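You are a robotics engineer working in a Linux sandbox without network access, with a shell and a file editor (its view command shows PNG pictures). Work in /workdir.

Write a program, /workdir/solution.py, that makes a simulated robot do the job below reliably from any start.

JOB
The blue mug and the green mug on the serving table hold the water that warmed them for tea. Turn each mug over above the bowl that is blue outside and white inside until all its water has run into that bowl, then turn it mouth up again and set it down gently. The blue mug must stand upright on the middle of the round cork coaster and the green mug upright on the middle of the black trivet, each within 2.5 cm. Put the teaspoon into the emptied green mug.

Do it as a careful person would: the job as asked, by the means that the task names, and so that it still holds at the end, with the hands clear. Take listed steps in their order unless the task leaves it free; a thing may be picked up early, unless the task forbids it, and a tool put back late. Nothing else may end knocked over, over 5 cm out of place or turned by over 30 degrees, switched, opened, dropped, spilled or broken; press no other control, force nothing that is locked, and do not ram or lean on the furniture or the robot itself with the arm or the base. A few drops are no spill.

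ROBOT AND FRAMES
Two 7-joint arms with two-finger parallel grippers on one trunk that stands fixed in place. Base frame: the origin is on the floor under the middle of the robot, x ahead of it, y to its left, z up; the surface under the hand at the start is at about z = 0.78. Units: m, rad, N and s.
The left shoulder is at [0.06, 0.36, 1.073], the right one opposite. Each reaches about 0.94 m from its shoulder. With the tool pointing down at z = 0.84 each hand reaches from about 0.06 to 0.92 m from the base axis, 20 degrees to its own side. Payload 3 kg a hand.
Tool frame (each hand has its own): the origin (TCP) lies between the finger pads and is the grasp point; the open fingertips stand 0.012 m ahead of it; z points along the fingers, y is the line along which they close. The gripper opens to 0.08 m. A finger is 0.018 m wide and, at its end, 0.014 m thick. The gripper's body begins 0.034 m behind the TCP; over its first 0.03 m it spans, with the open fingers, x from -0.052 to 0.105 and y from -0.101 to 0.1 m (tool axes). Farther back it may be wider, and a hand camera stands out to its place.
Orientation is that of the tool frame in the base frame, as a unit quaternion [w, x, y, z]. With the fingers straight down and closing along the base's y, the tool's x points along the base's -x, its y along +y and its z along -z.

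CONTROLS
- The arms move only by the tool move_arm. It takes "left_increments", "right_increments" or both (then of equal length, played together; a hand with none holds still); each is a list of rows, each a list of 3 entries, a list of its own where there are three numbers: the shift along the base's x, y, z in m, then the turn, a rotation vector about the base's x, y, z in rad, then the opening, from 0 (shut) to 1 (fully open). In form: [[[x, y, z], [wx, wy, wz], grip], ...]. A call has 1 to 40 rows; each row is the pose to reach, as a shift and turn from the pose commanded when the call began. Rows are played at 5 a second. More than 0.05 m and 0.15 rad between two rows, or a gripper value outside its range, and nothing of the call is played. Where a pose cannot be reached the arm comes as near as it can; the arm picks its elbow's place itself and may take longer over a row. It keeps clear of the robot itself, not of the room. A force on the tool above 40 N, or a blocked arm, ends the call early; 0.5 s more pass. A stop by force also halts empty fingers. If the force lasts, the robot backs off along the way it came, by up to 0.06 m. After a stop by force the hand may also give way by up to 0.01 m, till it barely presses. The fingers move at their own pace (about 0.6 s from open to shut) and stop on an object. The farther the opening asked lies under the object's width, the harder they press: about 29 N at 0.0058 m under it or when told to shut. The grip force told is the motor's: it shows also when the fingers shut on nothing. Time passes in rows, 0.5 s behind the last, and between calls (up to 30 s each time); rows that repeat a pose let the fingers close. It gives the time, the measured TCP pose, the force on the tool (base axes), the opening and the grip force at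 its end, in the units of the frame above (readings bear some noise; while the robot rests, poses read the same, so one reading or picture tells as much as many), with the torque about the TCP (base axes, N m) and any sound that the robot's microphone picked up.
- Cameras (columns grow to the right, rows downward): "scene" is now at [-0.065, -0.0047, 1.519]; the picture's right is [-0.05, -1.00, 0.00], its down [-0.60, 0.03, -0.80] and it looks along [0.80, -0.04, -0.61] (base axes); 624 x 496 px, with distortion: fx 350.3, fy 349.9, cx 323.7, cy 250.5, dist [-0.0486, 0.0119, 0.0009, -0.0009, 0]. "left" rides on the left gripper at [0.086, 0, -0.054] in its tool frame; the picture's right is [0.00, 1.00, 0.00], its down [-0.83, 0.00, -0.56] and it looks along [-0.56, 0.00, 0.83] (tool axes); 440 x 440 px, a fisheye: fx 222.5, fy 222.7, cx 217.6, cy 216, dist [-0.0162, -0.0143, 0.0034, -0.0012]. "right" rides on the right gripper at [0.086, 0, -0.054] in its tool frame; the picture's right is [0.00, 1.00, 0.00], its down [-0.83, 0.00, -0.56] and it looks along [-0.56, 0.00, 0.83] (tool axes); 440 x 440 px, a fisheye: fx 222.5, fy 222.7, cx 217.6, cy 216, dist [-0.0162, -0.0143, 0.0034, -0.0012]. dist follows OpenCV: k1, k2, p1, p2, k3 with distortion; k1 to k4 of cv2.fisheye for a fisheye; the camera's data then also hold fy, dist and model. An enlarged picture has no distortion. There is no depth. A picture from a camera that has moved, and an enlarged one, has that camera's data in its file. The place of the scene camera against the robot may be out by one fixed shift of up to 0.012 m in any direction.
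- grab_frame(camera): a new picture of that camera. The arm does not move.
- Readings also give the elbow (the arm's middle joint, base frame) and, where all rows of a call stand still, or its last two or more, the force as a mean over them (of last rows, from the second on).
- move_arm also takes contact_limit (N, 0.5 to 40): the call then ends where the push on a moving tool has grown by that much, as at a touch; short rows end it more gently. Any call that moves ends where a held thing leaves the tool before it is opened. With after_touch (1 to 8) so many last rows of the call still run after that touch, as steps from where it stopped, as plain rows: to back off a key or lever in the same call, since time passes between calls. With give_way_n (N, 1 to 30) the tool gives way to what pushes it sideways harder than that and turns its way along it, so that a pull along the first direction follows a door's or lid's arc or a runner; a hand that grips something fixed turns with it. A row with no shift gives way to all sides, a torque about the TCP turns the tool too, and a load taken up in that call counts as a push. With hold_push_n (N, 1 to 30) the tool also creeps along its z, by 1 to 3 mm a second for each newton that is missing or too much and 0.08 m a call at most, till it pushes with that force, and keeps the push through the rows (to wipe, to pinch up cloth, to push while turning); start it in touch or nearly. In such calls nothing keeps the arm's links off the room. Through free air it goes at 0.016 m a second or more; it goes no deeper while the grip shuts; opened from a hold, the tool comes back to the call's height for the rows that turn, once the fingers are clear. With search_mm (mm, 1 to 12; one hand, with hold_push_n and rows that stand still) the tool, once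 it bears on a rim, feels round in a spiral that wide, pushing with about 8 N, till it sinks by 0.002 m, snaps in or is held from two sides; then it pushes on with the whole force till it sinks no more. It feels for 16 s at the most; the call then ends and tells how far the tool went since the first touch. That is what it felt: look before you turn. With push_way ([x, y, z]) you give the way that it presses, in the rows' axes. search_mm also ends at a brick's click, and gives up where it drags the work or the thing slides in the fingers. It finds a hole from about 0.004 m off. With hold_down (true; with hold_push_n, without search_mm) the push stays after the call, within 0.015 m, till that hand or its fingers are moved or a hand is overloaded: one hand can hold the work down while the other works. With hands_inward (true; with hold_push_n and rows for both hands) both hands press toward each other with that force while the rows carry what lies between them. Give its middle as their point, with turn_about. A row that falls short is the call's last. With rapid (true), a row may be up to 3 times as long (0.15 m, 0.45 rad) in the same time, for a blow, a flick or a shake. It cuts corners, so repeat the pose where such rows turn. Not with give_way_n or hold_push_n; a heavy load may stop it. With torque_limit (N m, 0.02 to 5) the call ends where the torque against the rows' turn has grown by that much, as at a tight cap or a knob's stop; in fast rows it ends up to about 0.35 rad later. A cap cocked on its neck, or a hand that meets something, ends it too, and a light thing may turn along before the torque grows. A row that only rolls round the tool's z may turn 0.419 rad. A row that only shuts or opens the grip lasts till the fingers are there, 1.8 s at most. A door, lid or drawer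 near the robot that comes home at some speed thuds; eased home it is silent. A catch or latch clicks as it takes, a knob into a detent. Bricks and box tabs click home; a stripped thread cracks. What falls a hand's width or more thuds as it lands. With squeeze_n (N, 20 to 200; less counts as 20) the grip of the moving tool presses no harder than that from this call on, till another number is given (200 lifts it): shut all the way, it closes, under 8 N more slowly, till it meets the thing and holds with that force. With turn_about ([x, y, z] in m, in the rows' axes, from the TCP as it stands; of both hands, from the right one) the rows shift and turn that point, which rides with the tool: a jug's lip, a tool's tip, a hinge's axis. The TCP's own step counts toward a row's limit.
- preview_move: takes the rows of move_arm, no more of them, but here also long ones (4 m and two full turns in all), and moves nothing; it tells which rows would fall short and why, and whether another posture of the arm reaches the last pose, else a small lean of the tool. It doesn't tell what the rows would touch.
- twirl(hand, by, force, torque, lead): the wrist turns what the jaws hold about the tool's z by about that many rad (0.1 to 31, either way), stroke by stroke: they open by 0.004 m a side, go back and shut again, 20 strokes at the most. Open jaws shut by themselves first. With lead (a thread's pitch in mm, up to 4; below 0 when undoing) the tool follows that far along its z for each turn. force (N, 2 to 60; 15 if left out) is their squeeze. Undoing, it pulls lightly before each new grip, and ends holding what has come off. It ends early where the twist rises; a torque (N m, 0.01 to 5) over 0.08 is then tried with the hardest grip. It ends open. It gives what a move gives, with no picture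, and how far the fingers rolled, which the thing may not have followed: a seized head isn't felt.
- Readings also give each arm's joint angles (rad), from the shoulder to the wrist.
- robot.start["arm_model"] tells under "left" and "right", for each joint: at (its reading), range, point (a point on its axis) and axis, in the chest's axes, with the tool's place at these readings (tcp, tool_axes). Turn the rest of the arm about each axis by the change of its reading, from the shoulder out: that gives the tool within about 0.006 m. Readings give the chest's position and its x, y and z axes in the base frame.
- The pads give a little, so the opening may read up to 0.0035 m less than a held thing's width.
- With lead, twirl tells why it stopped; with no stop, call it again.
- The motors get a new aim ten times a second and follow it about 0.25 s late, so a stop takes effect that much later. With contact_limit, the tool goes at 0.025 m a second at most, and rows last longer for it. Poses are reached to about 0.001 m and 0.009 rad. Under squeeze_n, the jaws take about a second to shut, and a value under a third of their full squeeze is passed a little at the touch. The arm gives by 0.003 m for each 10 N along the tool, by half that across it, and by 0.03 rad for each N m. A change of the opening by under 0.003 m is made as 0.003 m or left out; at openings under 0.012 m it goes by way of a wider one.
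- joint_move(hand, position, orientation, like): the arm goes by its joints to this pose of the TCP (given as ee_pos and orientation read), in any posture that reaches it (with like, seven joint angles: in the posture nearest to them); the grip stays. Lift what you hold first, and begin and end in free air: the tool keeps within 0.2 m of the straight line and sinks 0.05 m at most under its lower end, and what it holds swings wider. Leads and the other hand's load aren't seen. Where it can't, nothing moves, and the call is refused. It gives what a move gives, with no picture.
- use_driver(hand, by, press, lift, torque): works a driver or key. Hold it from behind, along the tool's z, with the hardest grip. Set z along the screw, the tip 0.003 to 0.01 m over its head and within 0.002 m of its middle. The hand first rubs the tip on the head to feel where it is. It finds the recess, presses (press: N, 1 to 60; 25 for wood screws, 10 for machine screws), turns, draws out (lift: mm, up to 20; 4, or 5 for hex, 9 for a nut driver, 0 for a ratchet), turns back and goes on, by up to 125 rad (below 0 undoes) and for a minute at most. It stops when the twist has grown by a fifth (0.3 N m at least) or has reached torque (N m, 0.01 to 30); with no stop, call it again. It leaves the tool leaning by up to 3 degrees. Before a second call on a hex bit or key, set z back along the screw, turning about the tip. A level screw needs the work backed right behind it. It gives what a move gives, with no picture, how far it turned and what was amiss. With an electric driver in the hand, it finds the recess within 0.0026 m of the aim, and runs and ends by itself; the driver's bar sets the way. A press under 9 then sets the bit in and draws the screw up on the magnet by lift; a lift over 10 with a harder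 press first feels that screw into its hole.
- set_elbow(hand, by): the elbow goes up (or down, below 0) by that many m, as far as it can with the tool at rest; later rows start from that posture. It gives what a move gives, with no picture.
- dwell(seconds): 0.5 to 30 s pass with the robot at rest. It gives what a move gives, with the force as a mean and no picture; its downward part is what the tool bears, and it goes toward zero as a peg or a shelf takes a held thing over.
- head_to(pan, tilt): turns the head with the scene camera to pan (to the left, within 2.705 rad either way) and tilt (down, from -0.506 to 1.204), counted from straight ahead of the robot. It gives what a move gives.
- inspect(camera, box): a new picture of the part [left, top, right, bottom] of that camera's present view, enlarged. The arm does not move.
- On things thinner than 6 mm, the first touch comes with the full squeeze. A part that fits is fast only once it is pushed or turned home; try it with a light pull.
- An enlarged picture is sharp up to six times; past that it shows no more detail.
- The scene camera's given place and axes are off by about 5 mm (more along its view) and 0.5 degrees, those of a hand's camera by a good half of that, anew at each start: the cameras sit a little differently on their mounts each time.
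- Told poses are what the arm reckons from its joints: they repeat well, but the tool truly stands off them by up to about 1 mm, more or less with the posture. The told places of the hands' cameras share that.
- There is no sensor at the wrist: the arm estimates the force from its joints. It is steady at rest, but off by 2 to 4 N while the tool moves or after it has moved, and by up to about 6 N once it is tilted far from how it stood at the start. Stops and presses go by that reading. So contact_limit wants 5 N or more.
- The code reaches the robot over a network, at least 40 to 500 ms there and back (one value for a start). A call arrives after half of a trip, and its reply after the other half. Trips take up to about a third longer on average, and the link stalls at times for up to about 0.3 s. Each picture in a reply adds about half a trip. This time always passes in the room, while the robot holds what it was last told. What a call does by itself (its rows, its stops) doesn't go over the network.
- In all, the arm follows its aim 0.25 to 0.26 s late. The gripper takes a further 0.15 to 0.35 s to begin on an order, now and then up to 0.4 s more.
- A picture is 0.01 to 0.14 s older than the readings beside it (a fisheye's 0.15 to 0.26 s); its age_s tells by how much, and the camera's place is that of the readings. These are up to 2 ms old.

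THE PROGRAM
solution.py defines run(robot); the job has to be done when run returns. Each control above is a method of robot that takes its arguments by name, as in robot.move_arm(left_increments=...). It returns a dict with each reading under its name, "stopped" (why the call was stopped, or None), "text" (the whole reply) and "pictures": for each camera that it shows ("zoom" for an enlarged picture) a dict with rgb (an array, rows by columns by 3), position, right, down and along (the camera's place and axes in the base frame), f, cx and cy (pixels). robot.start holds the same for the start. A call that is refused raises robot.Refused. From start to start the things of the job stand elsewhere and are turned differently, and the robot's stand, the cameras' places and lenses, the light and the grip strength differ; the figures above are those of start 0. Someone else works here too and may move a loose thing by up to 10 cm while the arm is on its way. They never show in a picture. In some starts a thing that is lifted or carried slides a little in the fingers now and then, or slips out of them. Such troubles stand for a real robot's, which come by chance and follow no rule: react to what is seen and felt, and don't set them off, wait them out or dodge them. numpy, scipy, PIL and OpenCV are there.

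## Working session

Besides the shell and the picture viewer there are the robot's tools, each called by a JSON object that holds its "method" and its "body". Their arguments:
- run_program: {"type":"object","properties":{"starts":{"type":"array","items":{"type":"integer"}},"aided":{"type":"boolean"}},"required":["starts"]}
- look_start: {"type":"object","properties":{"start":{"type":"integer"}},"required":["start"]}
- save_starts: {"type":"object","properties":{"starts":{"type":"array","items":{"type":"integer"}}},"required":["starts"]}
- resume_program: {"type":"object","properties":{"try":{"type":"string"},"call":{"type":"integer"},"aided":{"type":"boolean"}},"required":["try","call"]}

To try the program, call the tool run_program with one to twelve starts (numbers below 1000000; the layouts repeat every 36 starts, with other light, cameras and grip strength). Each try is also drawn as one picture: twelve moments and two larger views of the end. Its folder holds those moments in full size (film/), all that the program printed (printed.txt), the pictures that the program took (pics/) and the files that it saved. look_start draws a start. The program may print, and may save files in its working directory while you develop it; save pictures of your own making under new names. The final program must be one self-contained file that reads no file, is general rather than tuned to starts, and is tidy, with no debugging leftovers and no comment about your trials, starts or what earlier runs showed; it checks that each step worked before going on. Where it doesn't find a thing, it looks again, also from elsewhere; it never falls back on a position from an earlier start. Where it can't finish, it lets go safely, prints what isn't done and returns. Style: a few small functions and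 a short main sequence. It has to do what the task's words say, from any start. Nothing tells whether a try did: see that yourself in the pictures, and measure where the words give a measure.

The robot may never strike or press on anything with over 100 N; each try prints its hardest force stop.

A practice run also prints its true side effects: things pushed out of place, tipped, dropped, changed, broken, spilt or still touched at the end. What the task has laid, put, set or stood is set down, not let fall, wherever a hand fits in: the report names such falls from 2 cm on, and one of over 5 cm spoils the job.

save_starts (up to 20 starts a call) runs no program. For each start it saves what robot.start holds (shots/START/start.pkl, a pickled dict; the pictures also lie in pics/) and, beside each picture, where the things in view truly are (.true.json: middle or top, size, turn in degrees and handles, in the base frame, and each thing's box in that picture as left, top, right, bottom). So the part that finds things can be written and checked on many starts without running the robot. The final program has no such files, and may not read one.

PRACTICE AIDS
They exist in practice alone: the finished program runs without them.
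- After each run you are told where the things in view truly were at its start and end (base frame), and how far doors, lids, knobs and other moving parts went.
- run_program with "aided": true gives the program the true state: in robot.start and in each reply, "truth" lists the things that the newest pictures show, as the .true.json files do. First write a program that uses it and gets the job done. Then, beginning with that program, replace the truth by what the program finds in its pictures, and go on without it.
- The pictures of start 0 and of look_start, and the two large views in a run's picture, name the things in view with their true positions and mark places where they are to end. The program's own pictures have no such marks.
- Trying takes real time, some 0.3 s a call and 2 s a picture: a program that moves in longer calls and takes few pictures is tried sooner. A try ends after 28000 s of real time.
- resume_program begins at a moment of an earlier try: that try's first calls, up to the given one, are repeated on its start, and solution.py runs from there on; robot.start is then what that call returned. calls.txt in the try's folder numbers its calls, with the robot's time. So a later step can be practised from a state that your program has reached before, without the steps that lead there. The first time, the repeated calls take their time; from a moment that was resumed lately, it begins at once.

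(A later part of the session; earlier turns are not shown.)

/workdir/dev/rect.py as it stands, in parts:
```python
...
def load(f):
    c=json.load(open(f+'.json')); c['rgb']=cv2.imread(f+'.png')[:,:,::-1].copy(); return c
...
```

```bash
cd /workdir; cat dev/sim.py; cat dev/simall.sh; cat dev/e4.py; ls runs; nproc
```

```text
"""kinematic-only fake robot for planner tests"""
import sys,time,pickle,types
src=''.join(open('/workdir/dev/'+f).read() for f in ['p1_geo.py','p2_vision.py','p3_arm.py','p4_job.py'])
exec(compile(src,'solution','exec'))
from truth import start
np.set_printoptions(precision=2,suppress=True,linewidth=220)
L=pickle.load(open('/workdir/dev/layouts.pkl','rb'))
class Fake:
    class Refused(Exception): pass
    def __init__(s,st):
        s.start=st; s.M={k:Model(st,k) for k in('left','right')}; s.q={k:np.array(st[k+'_joint angles']) for k in s.M}; s.g={k:1 for k in s.M}; s.rows=0; s.minm=9
    def rep(s):
        r={'stopped':None,'pictures':{}}
        for k,M in s.M.items():
            P=M.forward(s.q[k][None])[0][0]
            r[k+'_ee_pos']=place(P); r[k+'_orientation']=np.roll(Rotation.from_matrix(P[:3,:3]).as_quat(),1); r[k+'_joint angles']=s.q[k]; r[k+'_opening']=max(0.0138,s.g[k]*.08)
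        return r
    def move_arm(s,**kw):
        for k,M in s.M.items():
            if k+'_increments' in kw:
                P=M.forward(s.q[k][None])[0][0]; rows=kw[k+'_increments']; assert len(rows)<=40
                for d,w,g in rows:
                    G=frame(turn=w)@P; G[:3,3]=place(P)+d; s.g[k]=g; s.rows+=1
                    for _ in range(4): s.q[k]=np.clip(M.toward(s.q[k][None],G[None])[0],M.low,M.high)
                    s.minm=min(s.minm,np.minimum(s.q[k]-M.low,M.high-s.q[k]).min())
        return s.rep()
    def joint_move(s,hand,position,orientation,like):
        G=frame(position,Rotation.from_quat(np.roll(orientation,-1)).as_rotvec()); q=np.array(like)[None]+np.random.normal(0,.03,7)
        for _ in range(20): q=s.M[hand].toward(q,G[None])
        s.q[hand]=q[0]; return s.rep()
    def dwell(s,seconds): return s.rep()
log=[]
_search=search
def search(rate,ranges):
    v=_search(rate,ranges); r,c=rate(v[:,None]); log.append(f'{r[0]:.2f}/{np.ravel(c)[0]:.2f}')
    if len(v)==16: log.append(f'a{np.degrees(v[8]):.0f} w{v[7]:.1f}')
    if len(v)==8: log.append(f'[w{v[0]:.1f} h{np.degrees(v[1]):.0f}{np.degrees(v[2]):+.0f} s{np.sign(v[5]):.0f} T{np.degrees(v[6]):.0f} sh{v[7]*1e3:.0f}]')
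    if len(v)==12: log.append(f'd{np.degrees(v[8]):.0f}{"f" if v[9]>0 else ""}')
    return v
Arm.view=lambda s:None
look_past_mug=lambda arm:None
Table.look=lambda s,view,name,reach=0:0.0
def setup(s):
    R=Fake(start(s)); T=Table(R)
    for n in ROUND: T.poses[n]=upright((*L[s][n],TABLE))
    T.poses['teaspoon']=upright((*L[s]['spoon'][0],TABLE),np.radians(L[s]['spoon'][1]))
    T.left.park(); T.right.park()
    return R,T
if __name__=='__main__':
  for s in (map(int,sys.argv[1:]) if len(sys.argv)>1 else range(36)):
    R,T=setup(s); t0=time.time(); log.clear()
    for f in (lambda:serve(T,T.left,'blue mug'),lambda:serve(T,T.right,'green mug'),lambda:put_spoon(T,T.right)):
        try: f()
        except Trouble as e: log.append('!!'+str(e)); T.left.load=T.right.load=None
        log.append('|')
    print(s,' '.join(log),f'min {R.minm:.2f} rows {R.rows} {time.time()-t0:.0f}s',flush=True)
export OMP_NUM_THREADS=1 OPENBLAS_NUM_THREADS=1; cd /workdir/dev; (python3 sim.py $(seq 0 17) > o1 2>&1 &  python3 sim.py $(seq 18 35) > o2 2>&1; wait); cat o1 o2

def run(robot):
    np.set_printoptions(precision=3, suppress=True, linewidth=220)
    T = Table(robot); arm = T.left
    def truth():
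        r = robot.grab_frame(camera="left")
        m = [t for t in r["truth"] if t["name"] == "mug"]
        return min(m, key=lambda t: norm(np.array(t["centre"]) - place(arm.pose)))
    def pose(t):
        y = np.radians(t["yaw"]); return upright((t["centre"][0] - .018 * np.cos(y), t["centre"][1] - .018 * np.sin(y), TABLE), y + np.pi)
    T.right.park()
    mug = pose(max([t for t in robot.start["truth"] if t["name"] == "mug"], key=lambda t: t["centre"][1]))
    arm.fingers(0.6); arm.swing(overhead(mug_view(mug)), [-1.4, 0.79, 1.55, 2.17, -1.98, 0.56, -1.74]); arm.move([mug_view(mug)])
    for r, z, dip, sq in VARIANTS:
        g = mug @ aim((-r / 1e3, 0, z / 1e3), 0, np.radians(dip))
        arm.move([backed(g, 0.04), g], 0.6)
        arm.grip = 0; arm.play(np.zeros((6, 3)), np.zeros((6, 3)), **({"squeeze_n": sq} if sq else {}))
        f0 = arm.read("wrist_force")[2]; p0 = place(arm.pose)
        arm.move([raised(g, 0.04)], 0.4); t1 = truth()["tilt"]; f1 = arm.read("wrist_force")[2]
        arm.move([raised(g, 0.08), raised(g, 0.04), raised(g, 0.08), raised(g, 0.04)], 1.4); t = truth()
        print(r, z, dip, sq, "tcp", (p0 - place(mug)) * 1e3, "op", arm.read("opening"), arm.read("gripper_force"), "dF %.1f" % (f1 - f0), "tilt", t1, t["tilt"], t["foot_top_z"])
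        g2 = g
        arm.move([raised(g2, 0.016)], 0.5); arm.move([raised(g2, 0.0)], 0.1, touch=12)
        arm.fingers(0.6); arm.move([backed(arm.pose, 0.04)], 0.6); mug = pose(truth())
VARIANTS = [(62, 67, 35, 20), (60, 66, 35, 20), (58, 65, 35, 20), (60, 70, 35, 20), (58, 73, 35, 20), (57, 69, 35, 20), (62, 63, 35, 20), (60, 62, 35, 20), (64, 65, 35, 20), (64, 60, 35, 20), (57, 71, 55, 20), (60, 68, 55, 20), (55, 74, 55, 20), (62, 64, 25, 20), (62, 67, 35, 80)]
003_start0
004_start0
005_start0
005_start5
006_start0
007_start0
008_start0
009_start0
010_start0
010_start15
010_start8
011_start0
011_start8
2
```

```bash
cd /workdir; cat runs/009_start0/printed.txt | cut -c1-200; ls runs/009_start0 runs/009_start0/pics | head -80
```

```text
   #1 4s joint l 0 [0.6  0.6  1.08] [-1.79  0.42  1.18  2.09 -2.06 -0.29 -1.76] F [0.3 0.2 0.6] op 0.08 0.0  
   #2 8s joint r 0 [ 0.599 -0.6    1.08 ] [-1.79  0.41  1.18  2.09 -2.05 -0.29 -1.78] F [2.9 1.1 1.1] op 0.08 0.0  
 #7 find blue mug 0.97 [0.856 0.322 0.78 ] h 0 err [14.5 10.1] yaw 180.0 tilt 0
 #7 find blue mug 0.24 [0.748 0.005 0.78 ] h 0 err [ 24.9 159. ] yaw 180.0 tilt 0
 #7 find blue mug 0.00 [ 0.48 -0.72  0.78] h 0 err [-243. -566.] yaw 180.0 tilt 0
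 #7 find green mug 0.03 [0.531 0.008 0.78 ] h 0 err [-192.   162.4] yaw 180.0 tilt 0
 #7 find green mug 0.84 [ 0.736 -0.15   0.78 ] h 0 err [12.7  4.4] yaw 180.0 tilt 0
 #7 find green mug 0.83 [ 0.736 -0.15   0.78 ] h 0 err [13.   4.4] yaw 180.0 tilt 0
 #7 find bowl 0.36 [ 0.817 -0.001  0.78 ] h 0 err [13.4  8.7] yaw 93.0 tilt 0
 #7 find bowl 0.91 [ 0.818 -0.004  0.78 ] h 0 err [13.7  5.9] yaw 93.0 tilt 0
 #7 find bowl 0.00 [ 0.48 -0.72  0.78] h 0 err [-324. -710.] yaw 93.0 tilt 0
 #7 find coaster 0.97 [0.627 0.402 0.78 ] h 0 err [6.8 8.1] yaw 99.0 tilt 0
 #7 find coaster 0.24 [ 0.879 -0.3    0.78 ] h 0 err [ 259.3 -693.9] yaw 99.0 tilt 0
 #7 find coaster 0.22 [ 0.877 -0.302  0.78 ] h 0 err [ 257.2 -695.5] yaw 99.0 tilt 0
 #7 find trivet 0.19 [1.08 0.3  0.78] h 0 err [439.3 617.9] yaw 79.0 tilt 0
 #7 find trivet 0.40 [ 0.651 -0.315  0.78 ] h 0 err [10.3  2.9] yaw 79.0 tilt 0
 #7 find trivet 0.81 [ 0.636 -0.314  0.78 ] h 0 err [-5.4  4.1] yaw 79.0 tilt 0
 #7 find teaspoon 0.57 [0.606 0.07  0.78 ] h -48 err [ 7. 10.] yaw -52.0 tilt 0
 #7 find teaspoon 0.65 [0.604 0.064 0.78 ] h -52 err [5. 4.] yaw -52.0 tilt 0
 #7 find teaspoon 0.31 [ 0.998 -0.178  0.78 ] h -12 err [ 399. -238.] yaw -52.0 tilt 0
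   #8 20s move_ l 4 [0.6  0.6  1.08] [-1.79  0.42  1.18  2.09 -2.06 -0.29 -1.76] F [1.  0.5 1.2] op 0.048 0.0  
 plan room 0.31 cost -0.16 [-0.785  0.599  0.955 -0.475  2.77   2.813  0.959  2.692  0.015]
   #9 29s joint l 0 [0.7   0.322 1.08 ] [-1.37  0.59  1.46  2.14 -1.96  0.39 -1.63] F [ 0.4 -0.1  0.8] op 0.048 0.0  
   #10 32s move_ l 6 [0.742 0.323 0.969] [-1.09  0.87  1.21  2.01 -2.3   0.52 -1.5 ] F [0.6 0.1 1.4] op 0.048 0.1  
 #11 find blue mug 0.93 [0.842 0.311 0.78 ] h 0 err [ 1.3 -0.7] yaw 180.0 tilt 0
  look blue mug off 17.1 heading 0.1
   #12 34s move_ l 8 [0.735 0.311 0.878] [-1.01  1.04  1.11  2.   -2.55  0.61 -1.36] F [-0.6  0.8  1.2] op 0.048 0.0  
 #13 find blue mug 0.97 [0.842 0.311 0.78 ] h 0 err [ 1.4 -1. ] yaw 180.0 tilt 0
  look blue mug off 0.3 heading 0.0
   #14 36s move_ l 5 [0.776 0.311 0.85 ] [-0.9   1.16  1.05  1.82 -2.56  0.58 -1.41] F [ 1.  -0.4  0. ] op 0.048 0.0  
 #15 find blue mug 0.94 [0.842 0.311 0.78 ] h 0 err [ 1.1 -1.1] yaw 180.0 tilt 0
  look blue mug off 0.5 heading 0.4
   #16 39s move_ l 4 [0.776 0.311 0.85 ] [-0.9   1.15  1.05  1.82 -2.56  0.58 -1.41] F [ 1.2 -0.7  0. ] op 0.0139 29.0  
   #17 41s move_ l 5 [0.777 0.311 0.869] [-0.91  1.11  1.06  1.83 -2.51  0.57 -1.42] F [ 0.8  0.8 -2.8] op 0.0138 28.9  
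   #18 43s move_ l 8 [0.776 0.311 0.96 ] [-0.98  0.94  1.15  1.89 -2.28  0.53 -1.54] F [ 0.1 -0.3 -3.2] op 0.0138 29.7  
 #19 held [-37.108   2.095  88.309] dip 23.9 mug [0.829 0.309 0.879] err [-7.2 -0.6] yaw -180.0 tilt 10 [[0.872, 0.986], [0.78, 0.875]]
   #20 48s move_ l 17 [0.728 0.015 0.955] [-0.14  1.06  1.12  1.65 -2.15  1.56 -1.1 ] F [-0.5  0.5 -1.9] op 0.0138 28.6  
 plan room 0.35 cost -0.24 [-0.688  0.804 -0.398  1.256  2.759  0.788  2.7    0.002]
   #21 53s joint l 0 [0.728 0.013 0.955] [-0.06  0.94  0.98  1.63 -2.02  1.47 -1.06] F [ 1.1  1.2 -2.2] op 0.0138 29.0  
   #22 55s joint l 0 [0.728 0.013 0.954] [ 0.15  0.78  0.66  1.61 -1.82  1.28 -1.  ] F [0.5 1.2 0.4] op 0.0138 28.6  
   #23 58s move_ l 4 [0.746 0.019 0.955] [ 0.09  0.76  0.64  1.65 -1.92  1.11 -1.02] F [-0.7  0.6 -1.1] op 0.0138 28.9  
   #24 60s move_ l 8 [0.745 0.04  0.965] [ 0.08  0.68  0.58  1.73 -1.98  1.02 -1.36] F [ 1.   0.5 -1.7] op 0.0138 29.2  
 #25 held [-41.317   1.766  86.419] dip 21.2 mug [0.804 0.073 0.896] err [-2.7 15.2] yaw -172.0 tilt 20 [[0.881, 1.001], [0.78, 0.875]]
 #25 find bowl 0.59 [ 0.804 -0.014  0.78 ] h 0 err [ 0.2 -4.1] yaw 93.0 tilt 0
  look bowl off 16.8 heading 0.0
   #26 63s move_ l 8 [0.746 0.02  0.955] [ 0.09  0.76  0.65  1.65 -1.92  1.12 -1.03] F [ 0.   1.2 -2.1] op 0.0138 29.5  
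 plan room 0.34 cost -0.27 [ 0.042  0.85  -0.481  3.     2.75   0.043  2.685  0.   ]
   #27 68s move_ l 3 [0.731 0.006 0.954] [ 0.14  0.76  0.64  1.66 -1.92  1.19 -0.98] F [ 1.2  0.7 -1.7] op 0.0138 28.3  
   #28 70s move_ l 8 [0.728 0.026 0.966] [ 0.11  0.66  0.59  1.76 -1.96  1.08 -1.34] F [ 1.4 -0.2 -2.3] op 0.0138 28.7  
 #29 held [-41.063   1.625  86.541] dip 21.3 mug [0.788 0.059 0.898] err [-2.1 15.6] yaw -171.0 tilt 21 [[0.884, 1.002], [0.78, 0.875]]
 #29 find bowl 0.53 [ 0.804 -0.013  0.78 ] h 0 err [ 0.1 -3.1] yaw 93.0 tilt 0
  look bowl off 1.0 heading 0.0
   #30 76s move_ l 23 [0.752 0.037 0.962] [ 0.13  0.64  0.45  1.75 -2.2   0.84 -2.44] F [-0.3  0.7 -0.6] op 0.0138 29.2  
   #31 81s move_ l 22 [ 0.731 -0.005  0.974] [ 0.35  0.59  0.25  1.81 -2.52  0.89 -3.28] F [ 0.5  0.  -0.2] op 0.0138 29.3  
   #33 90s move_ l 27 [0.73  0.006 0.954] [ 0.15  0.75  0.63  1.66 -1.93  1.19 -0.97] F [ 0.7  1.5 -0.8] op 0.0138 28.6  
 plan room 0.35 cost 0.05 [-0.004  0.497]
   #34 94s move_ l 10 [0.623 0.218 0.965] [-0.14  0.23  0.61  2.32 -1.86  1.06 -0.69] F [ 0.7 -0.3 -0.7] op 0.0138 29.4  
 #35 held [-43.095   3.503  85.547] dip 20.0 mug [0.679 0.249 0.894] err [ 1.9 -1.3] yaw -148.0 tilt 1 [[0.892, 0.99], [0.78, 0.875]]
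 #35 find coaster 0.64 [0.618 0.393 0.78 ] h 0 err [-1.8 -1. ] yaw 99.0 tilt 0
  look coaster off 12.5 heading 0.0
   #36 98s move_ l 15 [0.56  0.361 0.867] [-0.3   0.29  0.48  2.59 -2.31  1.11 -0.33] F [-0.2  0.6 -0.1] op 0.0138 28.9  
 #37 held [-43.183   3.184  85.503] dip 19.9 mug [0.618 0.393 0.798] err [ 2.6 -0.1] yaw -149.0 tilt 1 [[0.796, 0.893], [0.78, 0.875]]
   #38 101s move_ l 12 [0.56  0.361 0.857] [-0.3   0.32  0.48  2.59 -2.33  1.12 -0.32] F [-0.1 -0.5  1.4] op 0.0138 29.1 STOP stopped in row 9 (left hand): the force on the tool changed by as much as 
 #39 held [-42.779   2.885  85.705] dip 20.2 mug [0.618 0.393 0.787] err [2.3 0.1] yaw -149.0 tilt 1 [[0.785, 0.882], [0.78, 0.875]]
   #40 103s move_ l 4 [0.56  0.361 0.856] [-0.3   0.32  0.48  2.59 -2.33  1.13 -0.32] F [0.4 0.2 2.3] op 0.0478 0.1  
   #41 106s move_ l 7 [0.513 0.332 0.876] [-0.25  0.18  0.55  2.72 -2.2   1.12 -0.3 ] F [1.3 0.6 1.9] op 0.0478 0.1  
   #42 108s move_ l 6 [0.52  0.333 0.974] [-0.32 -0.22  0.45  2.68 -1.86  0.5  -0.74] F [1.4 0.5 2. ] op 0.0478 0.2  
 #43 find blue mug 0.86 [0.618 0.394 0.786] h 0 err [2.4 0.5] yaw -149.0 tilt 0
  look blue mug off 1.9 heading 30.3
   #44 110s move_ l 6 [0.52  0.333 1.08 ] [-0.28 -0.5   0.37  2.71 -1.35  0.38 -1.29] F [0.8 1.1 0.6] op 0.0478 0.0  
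   #45 114s joint l 0 [0.6   0.601 1.08 ] [-1.79  0.42  1.18  2.09 -2.06 -0.29 -1.76] F [-0.5 -0.3  0.4] op 0.0478 0.0  
   #46 115s move_ r 4 [ 0.6  -0.6   1.08] [-1.79  0.41  1.18  2.09 -2.04 -0.29 -1.78] F [ 3.5 -0.2  1.3] op 0.048 0.1  
 plan room 0.34 cost -0.19 [ 0.614  0.628 -0.947  0.459  1.894  2.777  0.719  2.623  0.   ]
   #47 124s joint r 0 [ 0.622 -0.149  1.079] [-1.25  0.56  1.72  2.31 -1.9   0.74 -1.4 ] F [ 2.7 -0.4  0.2] op 0.048 0.1  
   #48 126s move_ r 6 [ 0.622 -0.15   0.969] [-0.96  0.64  1.38  2.33 -2.22  0.8  -1.15] F [ 1.8  1.9 -0.6] op 0.048 0.1  
 #49 find green mug 0.89 [ 0.724 -0.155  0.78 ] h 0 err [ 1.4 -1.5] yaw 180.0 tilt 0
  look green mug off 12.7 heading -0.1
   #50 129s move_ r 7 [ 0.618 -0.155  0.879] [-0.79  0.8   1.16  2.31 -2.4   0.88 -1.06] F [1.6 0.6 1.1] op 0.048 0.0  
 #51 find green mug 0.88 [ 0.724 -0.156  0.78 ] h 0 err [ 0.7 -2.2] yaw 180.0 tilt 0
  look green mug off 1.4 heading -1.1
   #52 131s move_ r 5 [ 0.658 -0.155  0.851] [-0.7   0.91  1.07  2.17 -2.45  0.89 -1.09] F [ 3.2  1.3 -0.3] op 0.048 0.0  
 #53 find green mug 0.75 [ 0.724 -0.157  0.78 ] h 0 err [ 1.4 -2.9] yaw 180.0 tilt 0
  look green mug off 1.0 heading -1.5
   #54 134s move_ r 4 [ 0.658 -0.155  0.85 ] [-0.7   0.91  1.07  2.17 -2.45  0.89 -1.08] F [3.2 3.1 2.8] op 0.0139 29.0  
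   #55 135s move_ r 5 [ 0.658 -0.155  0.87 ] [-0.73  0.88  1.11  2.18 -2.4   0.88 -1.12] F [ 4.1  0.9 -2.1] op 0.0138 29.3  
   #56 138s move_ r 8 [ 0.659 -0.155  0.96 ] [-0.86  0.71  1.28  2.21 -2.18  0.79 -1.23] F [ 1.6 -0.1 -3.5] op 0.0138 29.0  
 #57 held [-31.53    1.401  90.57 ] dip 27.8 mug [ 0.714 -0.158  0.882] err [-6.3 -0.9] yaw 178.0 tilt 7 [[0.786, 0.881], [0.878, 0.987]]
   #58 141s move_ r 10 [ 0.731 -0.022  0.955] [-0.13  0.99  1.06  1.64 -2.03  1.47 -1.1 ] F [ 2.7  0.6 -2.9] op 0.0138 28.5  
 plan room 0.36 cost -0.24 [ 0.668 -1.     0.527  1.254  2.758  0.602  2.7    0.   ]
   #59 146s joint r 0 [ 0.731 -0.021  0.955] [-0.04  0.87  0.9   1.63 -1.9   1.36 -1.06] F [ 2.2  0.2 -1.2] op 0.0138 29.2  
   #60 148s joint r 0 [ 0.731 -0.021  0.956] [ 0.17  0.74  0.6   1.61 -1.72  1.2  -1.03] F [ 1.9  0.5 -1.9] op 0.0138 28.8  
   #61 149s move_ r 3 [ 0.735 -0.019  0.955] [ 0.2   0.78  0.59  1.56 -1.69  1.26 -1.04] F [ 0.4  0.9 -2.7] op 0.0138 29.3  
   #62 151s move_ r 9 [ 0.73  -0.042  0.963] [ 0.16  0.68  0.56  1.69 -1.76  1.16 -1.39] F [ 1.8  2.2 -2.5] op 0.0138 28.8  
 #63 held [-47.05    2.085  83.566] dip 17.6 mug [ 0.771 -0.087  0.889] err [-12.5 -15.4] yaw 159.0 tilt 22 [[0.786, 0.881], [0.869, 1.001]]
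 #63 find bowl 0.52 [ 0.804 -0.011  0.78 ] h 0 err [ 0.1 -1.1] yaw 93.0 tilt 0
  look bowl off 1.9 heading 0.0
   #64 154s move_ r 9 [ 0.736 -0.02   0.955] [ 0.21  0.77  0.57  1.56 -1.68  1.24 -1.04] F [ 2.9  0.6 -1.3] op 0.0138 28.7  
 plan room 0.36 cost -0.26 [-0.088 -0.577  0.516  1.923  3.127 -0.036  2.372  0.001]
   #65 160s move_ r 8 [0.744 0.044 0.955] [ 0.23  0.78  0.53  1.59 -2.09  0.99 -0.97] F [ 4.8 -0.2 -2.3] op 0.0138 28.7  
   #66 163s move_ r 9 [0.747 0.053 0.968] [ 0.19  0.78  0.57  1.58 -2.15  0.93 -0.55] F [ 4.8  1.  -2.6] op 0.0138 28.9  
 #67 held [-48.424   1.303  82.778] dip 16.7 mug [0.814 0.068 0.901] err [ 2.6 18.7] yaw 168.0 tilt 24 [[0.786, 0.881], [0.885, 1.006]]
 #67 find bowl 0.57 [ 0.804 -0.012  0.78 ] h 0 err [ 0.5 -2. ] yaw 93.0 tilt 0
  look bowl off 0.9 heading 0.0
   #68 169s move_ r 23 [0.75  0.023 0.958] [-0.13  0.84  0.82  1.66 -2.42  0.74  0.76] F [ 4.8  2.1 -2.4] op 0.0138 28.7  
   #69 174s move_ r 22 [ 0.752 -0.03   0.975] [-0.52  1.06  1.16  1.72 -2.47  0.54  1.64] F [ 3.6  2.4 -1.2] op 0.0138 29.1  
   #71 183s move_ r 27 [0.744 0.043 0.956] [ 0.24  0.77  0.51  1.59 -2.09  0.98 -0.96] F [ 4.5  1.4 -1.1] op 0.0138 28.8  
 plan room 0.35 cost 0.05 [-0.004 -0.465]
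   #72 186s move_ r 10 [ 0.586 -0.129  0.965] [ 0.11  0.22  0.54  2.36 -1.93  1.12 -0.61] F [ 3.9 -1.  -2.4] op 0.0138 29.0  
 #73 held [-45.376   1.319  84.487] dip 18.8 mug [ 0.649 -0.156  0.897] err [ 2.1 -1.8] yaw 158.0 tilt 3 [[0.786, 0.881], [0.893, 0.995]]
 #73 find trivet 0.60 [ 0.642 -0.316  0.78 ] h 0 err [1.1 2.2] yaw 79.0 tilt 0
  look trivet off 6.9 heading 0.0
   #74 190s move_ r 14 [ 0.582 -0.289  0.88 ] [-0.05  0.28  0.35  2.53 -2.34  1.04 -0.34] F [ 1.   1.5 -3.3] op 0.0138 29.0  
 #75 held [-46.689   1.331  83.769] dip 17.9 mug [ 0.64  -0.316  0.809] err [-0.4 -0.5] yaw 157.0 tilt 1 [[0.786, 0.881], [0.809, 0.905]]
   #76 193s move_ r 12 [ 0.583 -0.29   0.869] [-0.05  0.31  0.34  2.52 -2.36  1.07 -0.32] F [ 1.8  0.2 -2.8] op 0.0138 29.2 STOP stopped in row 8 (right hand): the force on the tool changed by as much
 #77 held [-47.035   1.278  83.575] dip 17.7 mug [ 0.642 -0.315  0.798] err [-1.2 -1.2] yaw 158.0 tilt 0 [[0.786, 0.881], [0.798, 0.894]]
   #78 196s move_ r 4 [ 0.582 -0.29   0.869] [-0.05  0.31  0.34  2.52 -2.36  1.07 -0.32] F [4.4 1.1 0.9] op 0.0478 0.0  
   #79 198s move_ r 7 [ 0.529 -0.268  0.888] [ 0.    0.17  0.4   2.67 -2.24  1.08 -0.31] F [2.8 0.8 0.7] op 0.0478 0.0  
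   #80 200s move_ r 6 [ 0.536 -0.273  0.987] [-0.08 -0.18  0.31  2.62 -1.88  0.48 -0.81] F [1.6 0.  1.2] op 0.0478 0.0  
 #81 find green mug 0.96 [ 0.642 -0.316  0.798] h 0 err [ 0.7 -2. ] yaw 158.0 tilt 0
  look green mug off 1.2 heading -23.0
   #82 202s move_ r 4 [ 0.536 -0.272  0.986] [-0.08 -0.18  0.31  2.62 -1.88  0.48 -0.8 ] F [1.6 0.1 1.1] op 0.0358 0.1  
 plan room 0.31 cost 0.01 [ 0.013  1.242 -0.985 -2.061  0.246]
   #83 208s move_ r 6 [ 0.535 -0.273  1.08 ] [-0.06 -0.4   0.26  2.64 -1.46  0.39 -1.26] F [ 1.1 -0.1  2.2] op 0.0358 0.1  
   #84 211s joint r 0 [0.55  0.133 1.079] [ 0.19  0.78  1.07  1.28 -0.95  1.62 -1.02] F [3.7 3.  0.5] op 0.0358 0.1  
   #85 214s move_ r 8 [0.55  0.132 0.918] [ 0.19  0.92  0.96  1.46 -1.06  1.37 -0.88] F [0.4 1.9 2.8] op 0.0358 0.0  
 #86 find teaspoon 0.74 [0.6   0.056 0.78 ] h -52 err [ 1. -4.] yaw -52.0 tilt 0
  look teaspoon off 8.9 heading -52.0
   #87 217s move_ r 7 [0.563 0.104 0.843] [ 0.15  0.99  0.9   1.54 -1.14  1.25 -0.84] F [0.4 1.3 1.3] op 0.0358 0.1  
 #88 find teaspoon 0.73 [0.6   0.056 0.78 ] h -52 err [ 1. -4.] yaw -52.0 tilt 0
  look teaspoon off 0.0 heading -52.0
   #89 219s move_ r 5 [0.569 0.095 0.805] [ 0.16  1.04  0.85  1.53 -1.17  1.2  -0.83] F [ 0.4  1.2 -0.3] op 0.0358 0.0  
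   #91 222s move_ r 6 [0.573 0.091 0.795] [ 0.14  1.07  0.86  1.52 -1.2   1.2  -0.83] F [1.4 1.1 3.7] op 0.0358 0.0  
   #92 224s move_ r 4 [0.573 0.091 0.795] [ 0.14  1.07  0.86  1.52 -1.2   1.2  -0.83] F [1.5 1.2 3.6] op 0.0075 28.9  
   #93 227s move_ r 11 [0.573 0.091 0.945] [ 0.07  0.84  1.    1.54 -1.03  1.36 -0.94] F [0.4 2.1 1.1] op 0.0074 28.6  
 plan room 0.35 cost 0.02 [-0.001 -1.512  0.172]
   #95 233s move_ r 20 [ 0.649 -0.423  1.041] [-1.44  1.33  1.54  1.77 -0.26  1.31 -1.52] F [2.6 1.1 0.5] op 0.0074 28.9  
 #96 find green mug 0.32 [ 0.636 -0.334  0.798] h 0 err [ -5.4 -20.1] yaw 158.0 tilt 0
  look green mug off 22.8 heading -38.7
   #97 236s move_ r 6 [ 0.636 -0.325  1.042] [-1.41  1.3   1.56  1.98 -0.26  1.08 -1.43] F [1.3 1.4 2.1] op 0.0074 28.3  
   #99 241s move_ r 15 [ 0.635 -0.324  0.931] [-1.37  1.4   1.38  1.99 -0.35  0.99 -1.54] F [0.7 3.1 2.1] op 0.0074 28.7  
   #100 243s move_ r 6 [ 0.636 -0.325  0.92 ] [-1.36  1.4   1.36  1.98 -0.36  0.99 -1.56] F [2. 2. 3.] op 0.0074 29.4  
   #102 246s move_ r 4 [ 0.636 -0.325  0.92 ] [-1.36  1.4   1.36  1.98 -0.36  0.99 -1.56] F [2.1 2.1 3.3] op 0.0365 0.0  
   #103 248s move_ r 7 [ 0.639 -0.378  0.949] [-1.42  1.37  1.41  1.91 -0.32  1.12 -1.58] F [2.4 2.6 1.2] op 0.0365 0.1  
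   #104 250s move_ r 5 [ 0.64  -0.377  1.029] [-1.44  1.32  1.53  1.89 -0.27  1.19 -1.49] F [2.4 4.7 1.1] op 0.0365 0.1  
   #106 252s move_ r 4 [ 0.639 -0.377  1.079] [-1.45  1.27  1.6   1.86 -0.22  1.24 -1.45] F [3.4 4.6 0.7] op 0.0365 0.0  
   #107 255s joint r 0 [ 0.6  -0.6   1.08] [-1.79  0.4   1.17  2.11 -1.97 -0.29 -1.85] F [3.8 0.5 1.1] op 0.0365 0.1  
runs/009_start0:
calls.txt
film
film.png
log.pkl
pics
printed.txt
solution.py

runs/009_start0/pics:
000_left.json
000_left.png
000_right.json
000_right.png
000_scene.json
000_scene.png
005_scene.json
005_scene.png
006_zoom.json
006_zoom.png
007_zoom.json
007_zoom.png
008_zoom.json
008_zoom.png
014_left.json
014_left.png
016_left.json
016_left.png
019_left.json
019_left.png
024_left.json
024_left.png
033_left.json
033_left.png
038_left.json
038_left.png
047_left.json
047_left.png
050_left.json
050_left.png
052_left.json
052_left.png
057_left.json
057_left.png
065_right.json
065_right.png
067_right.json
067_right.png
070_right.json
070_right.png
074_right.json
074_right.png
082_right.json
082_right.png
087_right.json
087_right.png
095_right.json
095_right.png
097_right.json
097_right.png
099_right.json
099_right.png
104_right.json
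104_right.png
110_right.json
110_right.png
112_right.json
112_right.png
114_right.json
114_right.png
119_right.json
119_right.png
121_right.json
121_right.png
124_right.json
124_right.png
127_right.json
127_right.png
132_right.json
132_right.png
```

View /workdir/start0/pics/000_scene.png

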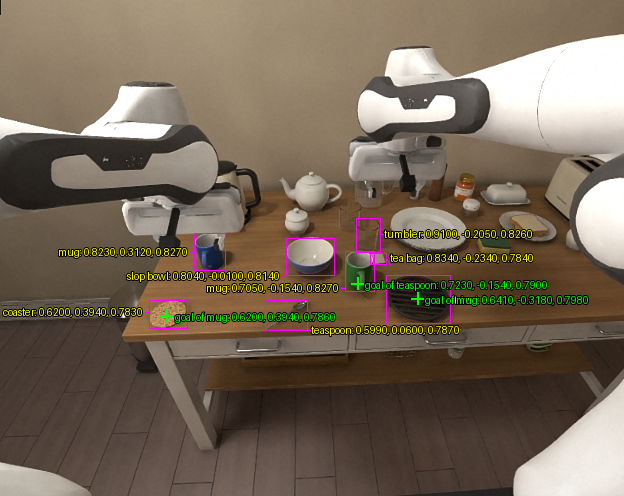

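```bash
cd /workdir; python3 - <<'E'
import pickle,numpy as np
L=pickle.load(open('dev/layouts.pkl','rb'))
for s in range(36):
    l=L[s]; print(s,*[f"{k[:5]} {np.round(l[k],2)}" for k in ('blue mug','green mug','bowl','coaster','trivet')], 'spoon',np.round(l['spoon'][0],2),round(l['spoon'][1]))
print(L[0].keys())
E
cat shots/0/pics/000_scene.true.json | head -c 3500
```

```text
0 blue  [0.84 0.31] green [ 0.72 -0.15] bowl [ 0.8  -0.01] coast [0.62 0.39] trive [ 0.64 -0.32] spoon [0.6  0.06] -52
1 blue  [0.76 0.27] green [ 0.62 -0.19] bowl [0.86 0.03] coast [0.66 0.14] trive [ 0.65 -0.54] spoon [ 0.66 -0.1 ] -170
2 blue  [0.81 0.18] green [ 0.68 -0.28] bowl [ 0.9  -0.12] coast [0.66 0.2 ] trive [ 0.67 -0.53] spoon [ 0.65 -0.15] -100
3 blue  [0.88 0.39] green [ 0.64 -0.28] bowl [0.84 0.08] coast [0.6  0.32] trive [ 0.65 -0.47] spoon [0.59 0.  ] 54
4 blue  [0.93 0.15] green [ 0.73 -0.18] bowl [ 0.92 -0.07] coast [0.8  0.29] trive [ 0.7  -0.54] spoon [ 0.75 -0.09] -4
5 blue  [0.97 0.4 ] green [ 0.65 -0.13] bowl [0.69 0.2 ] coast [0.72 0.39] trive [ 0.65 -0.4 ] spoon [0.71 0.04] 0
6 blue  [0.97 0.47] green [ 0.79 -0.12] bowl [0.86 0.09] coast [0.71 0.4 ] trive [ 0.68 -0.35] spoon [0.66 0.02] -126
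7 blue  [0.83 0.34] green [ 0.72 -0.11] bowl [ 0.87 -0.06] coast [0.61 0.24] trive [ 0.65 -0.33] spoon [0.64 0.03] 87
8 blue  [0.89 0.32] green [ 0.68 -0.09] bowl [0.84 0.08] coast [0.63 0.33] trive [ 0.64 -0.3 ] spoon [0.59 0.05] 95
9 blue  [0.96 0.35] green [ 0.76 -0.16] bowl [0.86 0.14] coast [0.67 0.41] trive [ 0.7  -0.43] spoon [ 0.64 -0.06] 85
10 blue  [0.7  0.39] green [ 0.65 -0.1 ] bowl [0.85 0.18] coast [0.63 0.26] trive [ 0.67 -0.35] spoon [0.6  0.14] 38
11 blue  [0.94 0.13] green [ 0.7  -0.18] bowl [0.75 0.2 ] coast [0.73 0.41] trive [ 0.63 -0.41] spoon [0.76 0.04] 4
12 blue  [0.77 0.37] green [ 0.66 -0.16] bowl [0.88 0.09] coast [0.64 0.24] trive [ 0.69 -0.45] spoon [0.73 0.04] 86
13 blue  [0.88 0.39] green [ 0.75 -0.15] bowl [0.95 0.07] coast [0.78 0.26] trive [ 0.74 -0.31] spoon [0.7  0.01] 100
14 blue  [0.8 0.3] green [ 0.66 -0.2 ] bowl [0.88 0.12] coast [0.71 0.46] trive [ 0.62 -0.37] spoon [ 0.71 -0.08] 62
15 blue  [0.83 0.26] green [ 0.71 -0.18] bowl [0.91 0.1 ] coast [0.67 0.45] trive [ 0.71 -0.52] spoon [0.69 0.06] -95
16 blue  [0.97 0.33] green [ 0.74 -0.17] bowl [0.88 0.09] coast [0.78 0.4 ] trive [ 0.75 -0.39] spoon [0.7  0.13] 87
17 blue  [0.95 0.27] green [ 0.8  -0.19] bowl [ 0.85 -0.  ] coast [0.67 0.17] trive [ 0.68 -0.47] spoon [0.63 0.02] 81
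18 blue  [0.87 0.22] green [ 0.75 -0.13] bowl [0.82 0.08] coast [0.66 0.35] trive [ 0.63 -0.33] spoon [0.65 0.02] -145
19 blue  [0.8  0.32] green [ 0.75 -0.21] bowl [0.86 0.17] coast [0.67 0.2 ] trive [ 0.73 -0.39] spoon [0.64 0.04] -52
20 blue  [0.86 0.46] green [ 0.75 -0.09] bowl [0.88 0.05] coast [0.72 0.32] trive [ 0.71 -0.27] spoon [ 0.67 -0.01] -176
21 blue  [0.88 0.32] green [ 0.75 -0.14] bowl [0.92 0.08] coast [0.68 0.36] trive [ 0.69 -0.36] spoon [0.78 0.13] 98
22 blue  [0.9  0.41] green [ 0.67 -0.2 ] bowl [ 0.88 -0.04] coast [0.85 0.19] trive [ 0.69 -0.46] spoon [0.66 0.06] 102
23 blue  [0.89 0.4 ] green [ 0.76 -0.22] bowl [0.92 0.07] coast [0.65 0.29] trive [ 0.69 -0.41] spoon [ 0.73 -0.12] 173
24 blue  [0.97 0.34] green [ 0.79 -0.16] bowl [0.92 0.11] coast [0.74 0.42] trive [ 0.68 -0.35] spoon [ 0.88 -0.04] -154
25 blue  [0.86 0.48] green [ 0.78 -0.04] bowl [0.88 0.16] coast [0.66 0.32] trive [ 0.7  -0.26] spoon [0.67 0.12] -62
26 blue  [0.9 0.3] green [0.8  0.05] bowl [0.96 0.09] coast [0.7  0.28] trive [ 0.78 -0.27] spoon [0.68 0.04] 96
27 blue  [0.82 0.45] green [ 0.69 -0.24] bowl [0.82 0.22] coast [0.65 0.25] trive [ 0.72 -0.43] spoon [ 0.67 -0.01] -90
28 blue  [0.87 0.22] green [ 0.67 -0.15] bowl [0.86 0.03] coast [0.66 0.28] trive [ 0.68 -0.36] spoon [ 0.65 -0.02] 94
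29 blue  [0.98 0.42] green [ 0.78 -0.11] bowl [0.87 0.17] coast [0.7  0.47] trive [ 0.7  -0.44] spoon [0.64 0.09] 126
30 blue  [0.85 0.35] green [ 0.8  -0.22] bowl [0.85 0.01] coast [0.8  0.19] trive [ 0.73 -0.49] spoon [ 0.67 -0.06] -90
31 blue  [0.94 0.46] green [ 0.76 -0.13] bowl [0.85 0.08] coast [0.85 0.32] trive [ 0.72 -0.36] spoon [ 0.64 -0.01] 49
32 blue  [0.89 0.49] green [0.71 0.02] bowl [ 0.92 -0.01] coast [0.66 0.41] trive [ 0.72 -0.18] spoon [0.65 0.17] -139
33 blue  [0.8  0.47] green [ 0.75 -0.09] bowl [0.84 0.08] coast [0.89 0.33] trive [ 0.72 -0.39] spoon [0.69 0.13] -76
34 blue  [0.89 0.5 ] green [ 0.69 -0.1 ] bowl [0.89 0.14] coast [0.67 0.26] trive [ 0.71 -0.3 ] spoon [0.67 0.12] 100
35 blue  [0.86 0.36] green [ 0.62 -0.2 ] bowl [0.83 0.14] coast [0.69 0.4 ] trive [ 0.66 -0.49] spoon [ 0.68 -0.04] -98
dict_keys(['blue mug', 'green mug', 'bowl', 'coaster', 'trivet', 'spoon'])
{"time_s": 0.0, "things": [{"name": "mug", "centre": [0.823, 0.312, 0.827], "size": [0.116, 0.078, 0.095], "yaw": 180.0, "tilt": 0, "foot_top_z": [0.78, 0.875], "handles": [[0.77, 0.312, 0.835]], "box": [194, 233, 225, 270]}, {"name": "slop bowl", "centre": [0.804, -0.01, 0.814], "size": [0.15, 0.148, 0.068], "yaw": 93.0, "tilt": 0, "foot_top_z": [0.78, 0.848], "box": [286, 238, 334, 275]}, {"name": "coaster", "top": [0.62, 0.394, 0.786], "size": [0.08, 0.08], "yaw": 99.0}, {"name": "mug", "centre": [0.705, -0.154, 0.827], "size": [0.116, 0.078, 0.095], "yaw": 180.0, "tilt": 0, "foot_top_z": [0.78, 0.875], "handles": [[0.651, -0.154, 0.835]], "box": [345, 251, 374, 291]}, {"name": "trivet", "top": [0.641, -0.318, 0.798], "size": [0.122, 0.122], "yaw": 79.0}, {"name": "teaspoon", "centre": [0.599, 0.06, 0.787], "size": [0.14, 0.029, 0.014], "yaw": -52.0, "tilt": 0, "foot_top_z": [0.78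, 0.794], "handles": [[0.587, 0.075, 0.787]], "box": [265, 300, 307, 330]}, {"name": "trivet", "centre": [0.641, -0.318, 0.789], "size": [0.18, 0.18, 0.018], "yaw": 79.0, "tilt": 0, "foot_top_z": [0.78, 0.798], "box": [386, 275, 450, 323]}, {"name": "coaster", "centre": [0.62, 0.394, 0.783], "size": [0.1, 0.1, 0.006], "yaw": 99.0, "tilt": 0, "foot_top_z": [0.78, 0.786], "box": [149, 300, 187, 328]}, {"name": "tea bag", "centre": [0.833, -0.172, 0.784], "corners": [[0.857, -0.196, 0.784], [0.861, -0.154, 0.784], [0.809, -0.149, 0.784], [0.805, -0.191, 0.784]], "top_z": 0.788}, {"name": "tea bag", "centre": [0.834, -0.234, 0.784], "corners": [[0.809, -0.257, 0.784], [0.861, -0.254, 0.784], [0.859, -0.212, 0.784], [0.807, -0.215, 0.784]], "top_z": 0.788, "box": [370, 253, 386, 264]}, {"name": "tumbler", "centre": [0.91, -0.205, 0.826], "size": [0.08, 0.078, 0.092], "yaw": -90.0, "tilt": 0, "foot_top_z": [0.78, 0.872], "box": [356, 218, 380, 252]}]}
```

```bash
cd /workdir; for d in runs/010_start0 runs/010_start8 runs/010_start15 runs/011_start0 runs/011_start8; do echo == $d; cut -c1-150 $d/printed.txt | grep -v "^  " | head -16; done; cat dev/truth.py; cat dev/mp.py; cat dev/vt.py
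```

```text
== runs/010_start0
66 69 35 0 tcp [-66.2  -0.2  68.9] op 0.0138 28.3 dF -4.4 tilt 4 8 [0.807, 0.917]
64 71 35 0 tcp [-64.1   0.1  70.8] op 0.0138 29.2 dF -2.7 tilt 0 1 [0.818, 0.916]
62 67 35 0 tcp [-62.    0.1  67.6] op 0.0139 28.6 dF -3.0 tilt 0 0 [0.819, 0.914]
68 71 35 0 tcp [-67.5  -0.1  70.7] op 0.0139 29.1 dF -3.4 tilt 9 12 [0.799, 0.917]
Traceback (most recent call last):
<run_path>.Trouble: the left arm falls short
== runs/010_start8
66 69 35 0 tcp [-65.6   0.4  69.3] op 0.0139 33.8 dF -4.4 tilt 2 5 [0.811, 0.915]
64 71 35 0 tcp [-65.1   0.1  71.4] op 0.0139 33.6 dF -5.4 tilt 3 6 [0.81, 0.916]
62 67 35 0 tcp [-61.9  -0.2  66.8] op 0.0139 33.5 dF -4.6 tilt 0 0 [0.82, 0.916]
68 71 35 0 tcp [-67.8   0.4  71. ] op 0.0139 34.4 dF -6.0 tilt 19 19 [0.789, 0.916]
Traceback (most recent call last):
<run_path>.Trouble: the left arm falls short
== runs/010_start15
66 69 35 0 tcp [-65.4   0.2  69.4] op 0.0138 29.7 dF -5.3 tilt 1 0 [0.819, 0.914]
64 71 35 0 tcp [-64.3   0.   70.3] op 0.0138 30.4 dF -3.1 tilt 1 0 [0.82, 0.915]
62 67 35 0 tcp [-61.7  -0.5  66.5] op 0.0138 30.2 dF -2.3 tilt 0 0 [0.821, 0.916]
68 71 35 0 tcp [-68.2   0.4  71.5] op 0.0138 29.7 dF -3.4 tilt 5 8 [0.806, 0.916]
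59 76 35 0 tcp [-59.1  -0.1  75.3] op 0.014 29.8 dF -4.2 tilt 0 0 [0.82, 0.916]
56 80 35 0 tcp [-56.1  -0.1  79.4] op 0.014 30.1 dF -4.4 tilt 36 35 [0.781, 0.926]
56 80 45 0 tcp [-56.   -0.2  79.5] op 0.0138 30.0 dF -4.6 tilt 25 25 [0.788, 0.924]
56 77 45 0 tcp [-56.3   0.8  77.3] op 0.014 30.5 dF -3.5 tilt 4 4 [0.816, 0.919]
55 79 20 0 tcp [-55.2  -0.1  79.3] op 0.014 29.9 dF -4.2 tilt 33 33 [0.782, 0.924]
Traceback (most recent call last):
<run_path>.Trouble: the left arm falls short
== runs/011_start0
62 67 35 20 tcp [-62.8   0.6  67.3] op 0.0139 17.7 dF -4.3 tilt 23 29 [0.776, 0.915]
60 66 35 20 tcp [-60.4   0.   65.5] op 0.0138 17.5 dF -3.7 tilt 22 22 [0.788, 0.92]
58 65 35 20 tcp [-58.1   0.3  64.9] op 0.0 2.5 dF -1.0 tilt 42 61 [0.775, 0.923]
Traceback (most recent call last):
<run_path>.Trouble: the left arm falls short
== runs/011_start8
Traceback (most recent call last):
<run_path>.Trouble: the left arm was stopped: stopped in row 6 (left hand): the force on the tool passed its limit at 40 N (the readings are from afte
import json,glob,pickle,numpy as np
def things(s):
    out=[]
    for c in ['scene','left','right']:
        for t in json.load(open(f'/workdir/shots/{s}/pics/000_{c}.true.json'))['things']:
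            t={k:v for k,v in t.items() if k!='box'}
            if t not in out: out.append(t)
    return out
def start(s): return pickle.load(open(f'/workdir/shots/{s}/start.pkl','rb'))
import sys,cv2,numpy as np
# usage: mp.py out cols size files...
out,cols,size=sys.argv[1],int(sys.argv[2]),int(sys.argv[3])
ims=[]
for f in sys.argv[4:]:
    im=cv2.imread(f); s=size/max(im.shape[:2]); im=cv2.resize(im,None,fx=s,fy=s,interpolation=cv2.INTER_AREA if s<1 else cv2.INTER_CUBIC)
    cv2.putText(im,f.split('/')[-1][:-4],(4,14),0,0.45,(0,255,255),1); ims.append(im)
h=max(i.shape[0] for i in ims); w=max(i.shape[1] for i in ims); rows=(len(ims)+cols-1)//cols
M=np.zeros((rows*h,cols*w,3),np.uint8)
for k,i in enumerate(ims): M[k//cols*h:k//cols*h+i.shape[0],k%cols*w:k%cols*w+i.shape[1]]=i
cv2.imwrite(out,M)
import sys,pickle,glob,os
exec(compile(''.join(open('/workdir/dev/'+f).read() for f in ['p1_geo.py','p2_vision.py','p3_arm.py','p4_job.py']),'solution','exec'))
from rect import load
np.set_printoptions(precision=3,suppress=True,linewidth=200)
def overlay(c,curves,scale=3,box=None):
    v=View(c); im=cv2.resize(c['rgb'][:,:,::-1],None,fx=scale,fy=scale,interpolation=cv2.INTER_CUBIC)
    for pts,col in curves:
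        for p in (v.pixels(pts)+.5)*scale-.5: cv2.circle(im,(int(round(p[0])),int(round(p[1]))),1,col,-1)
    if box: im=im[box[1]*scale:box[3]*scale,box[0]*scale:box[2]*scale]
    return im
```

```bash
cd /workdir; python3 dev/mp.py /tmp/a.png 4 380 runs/009_start0/pics/0{16,19,24,38,47,50,57}_left.png runs/009_start0/pics/104_right.png
```

```text
(no output)
```

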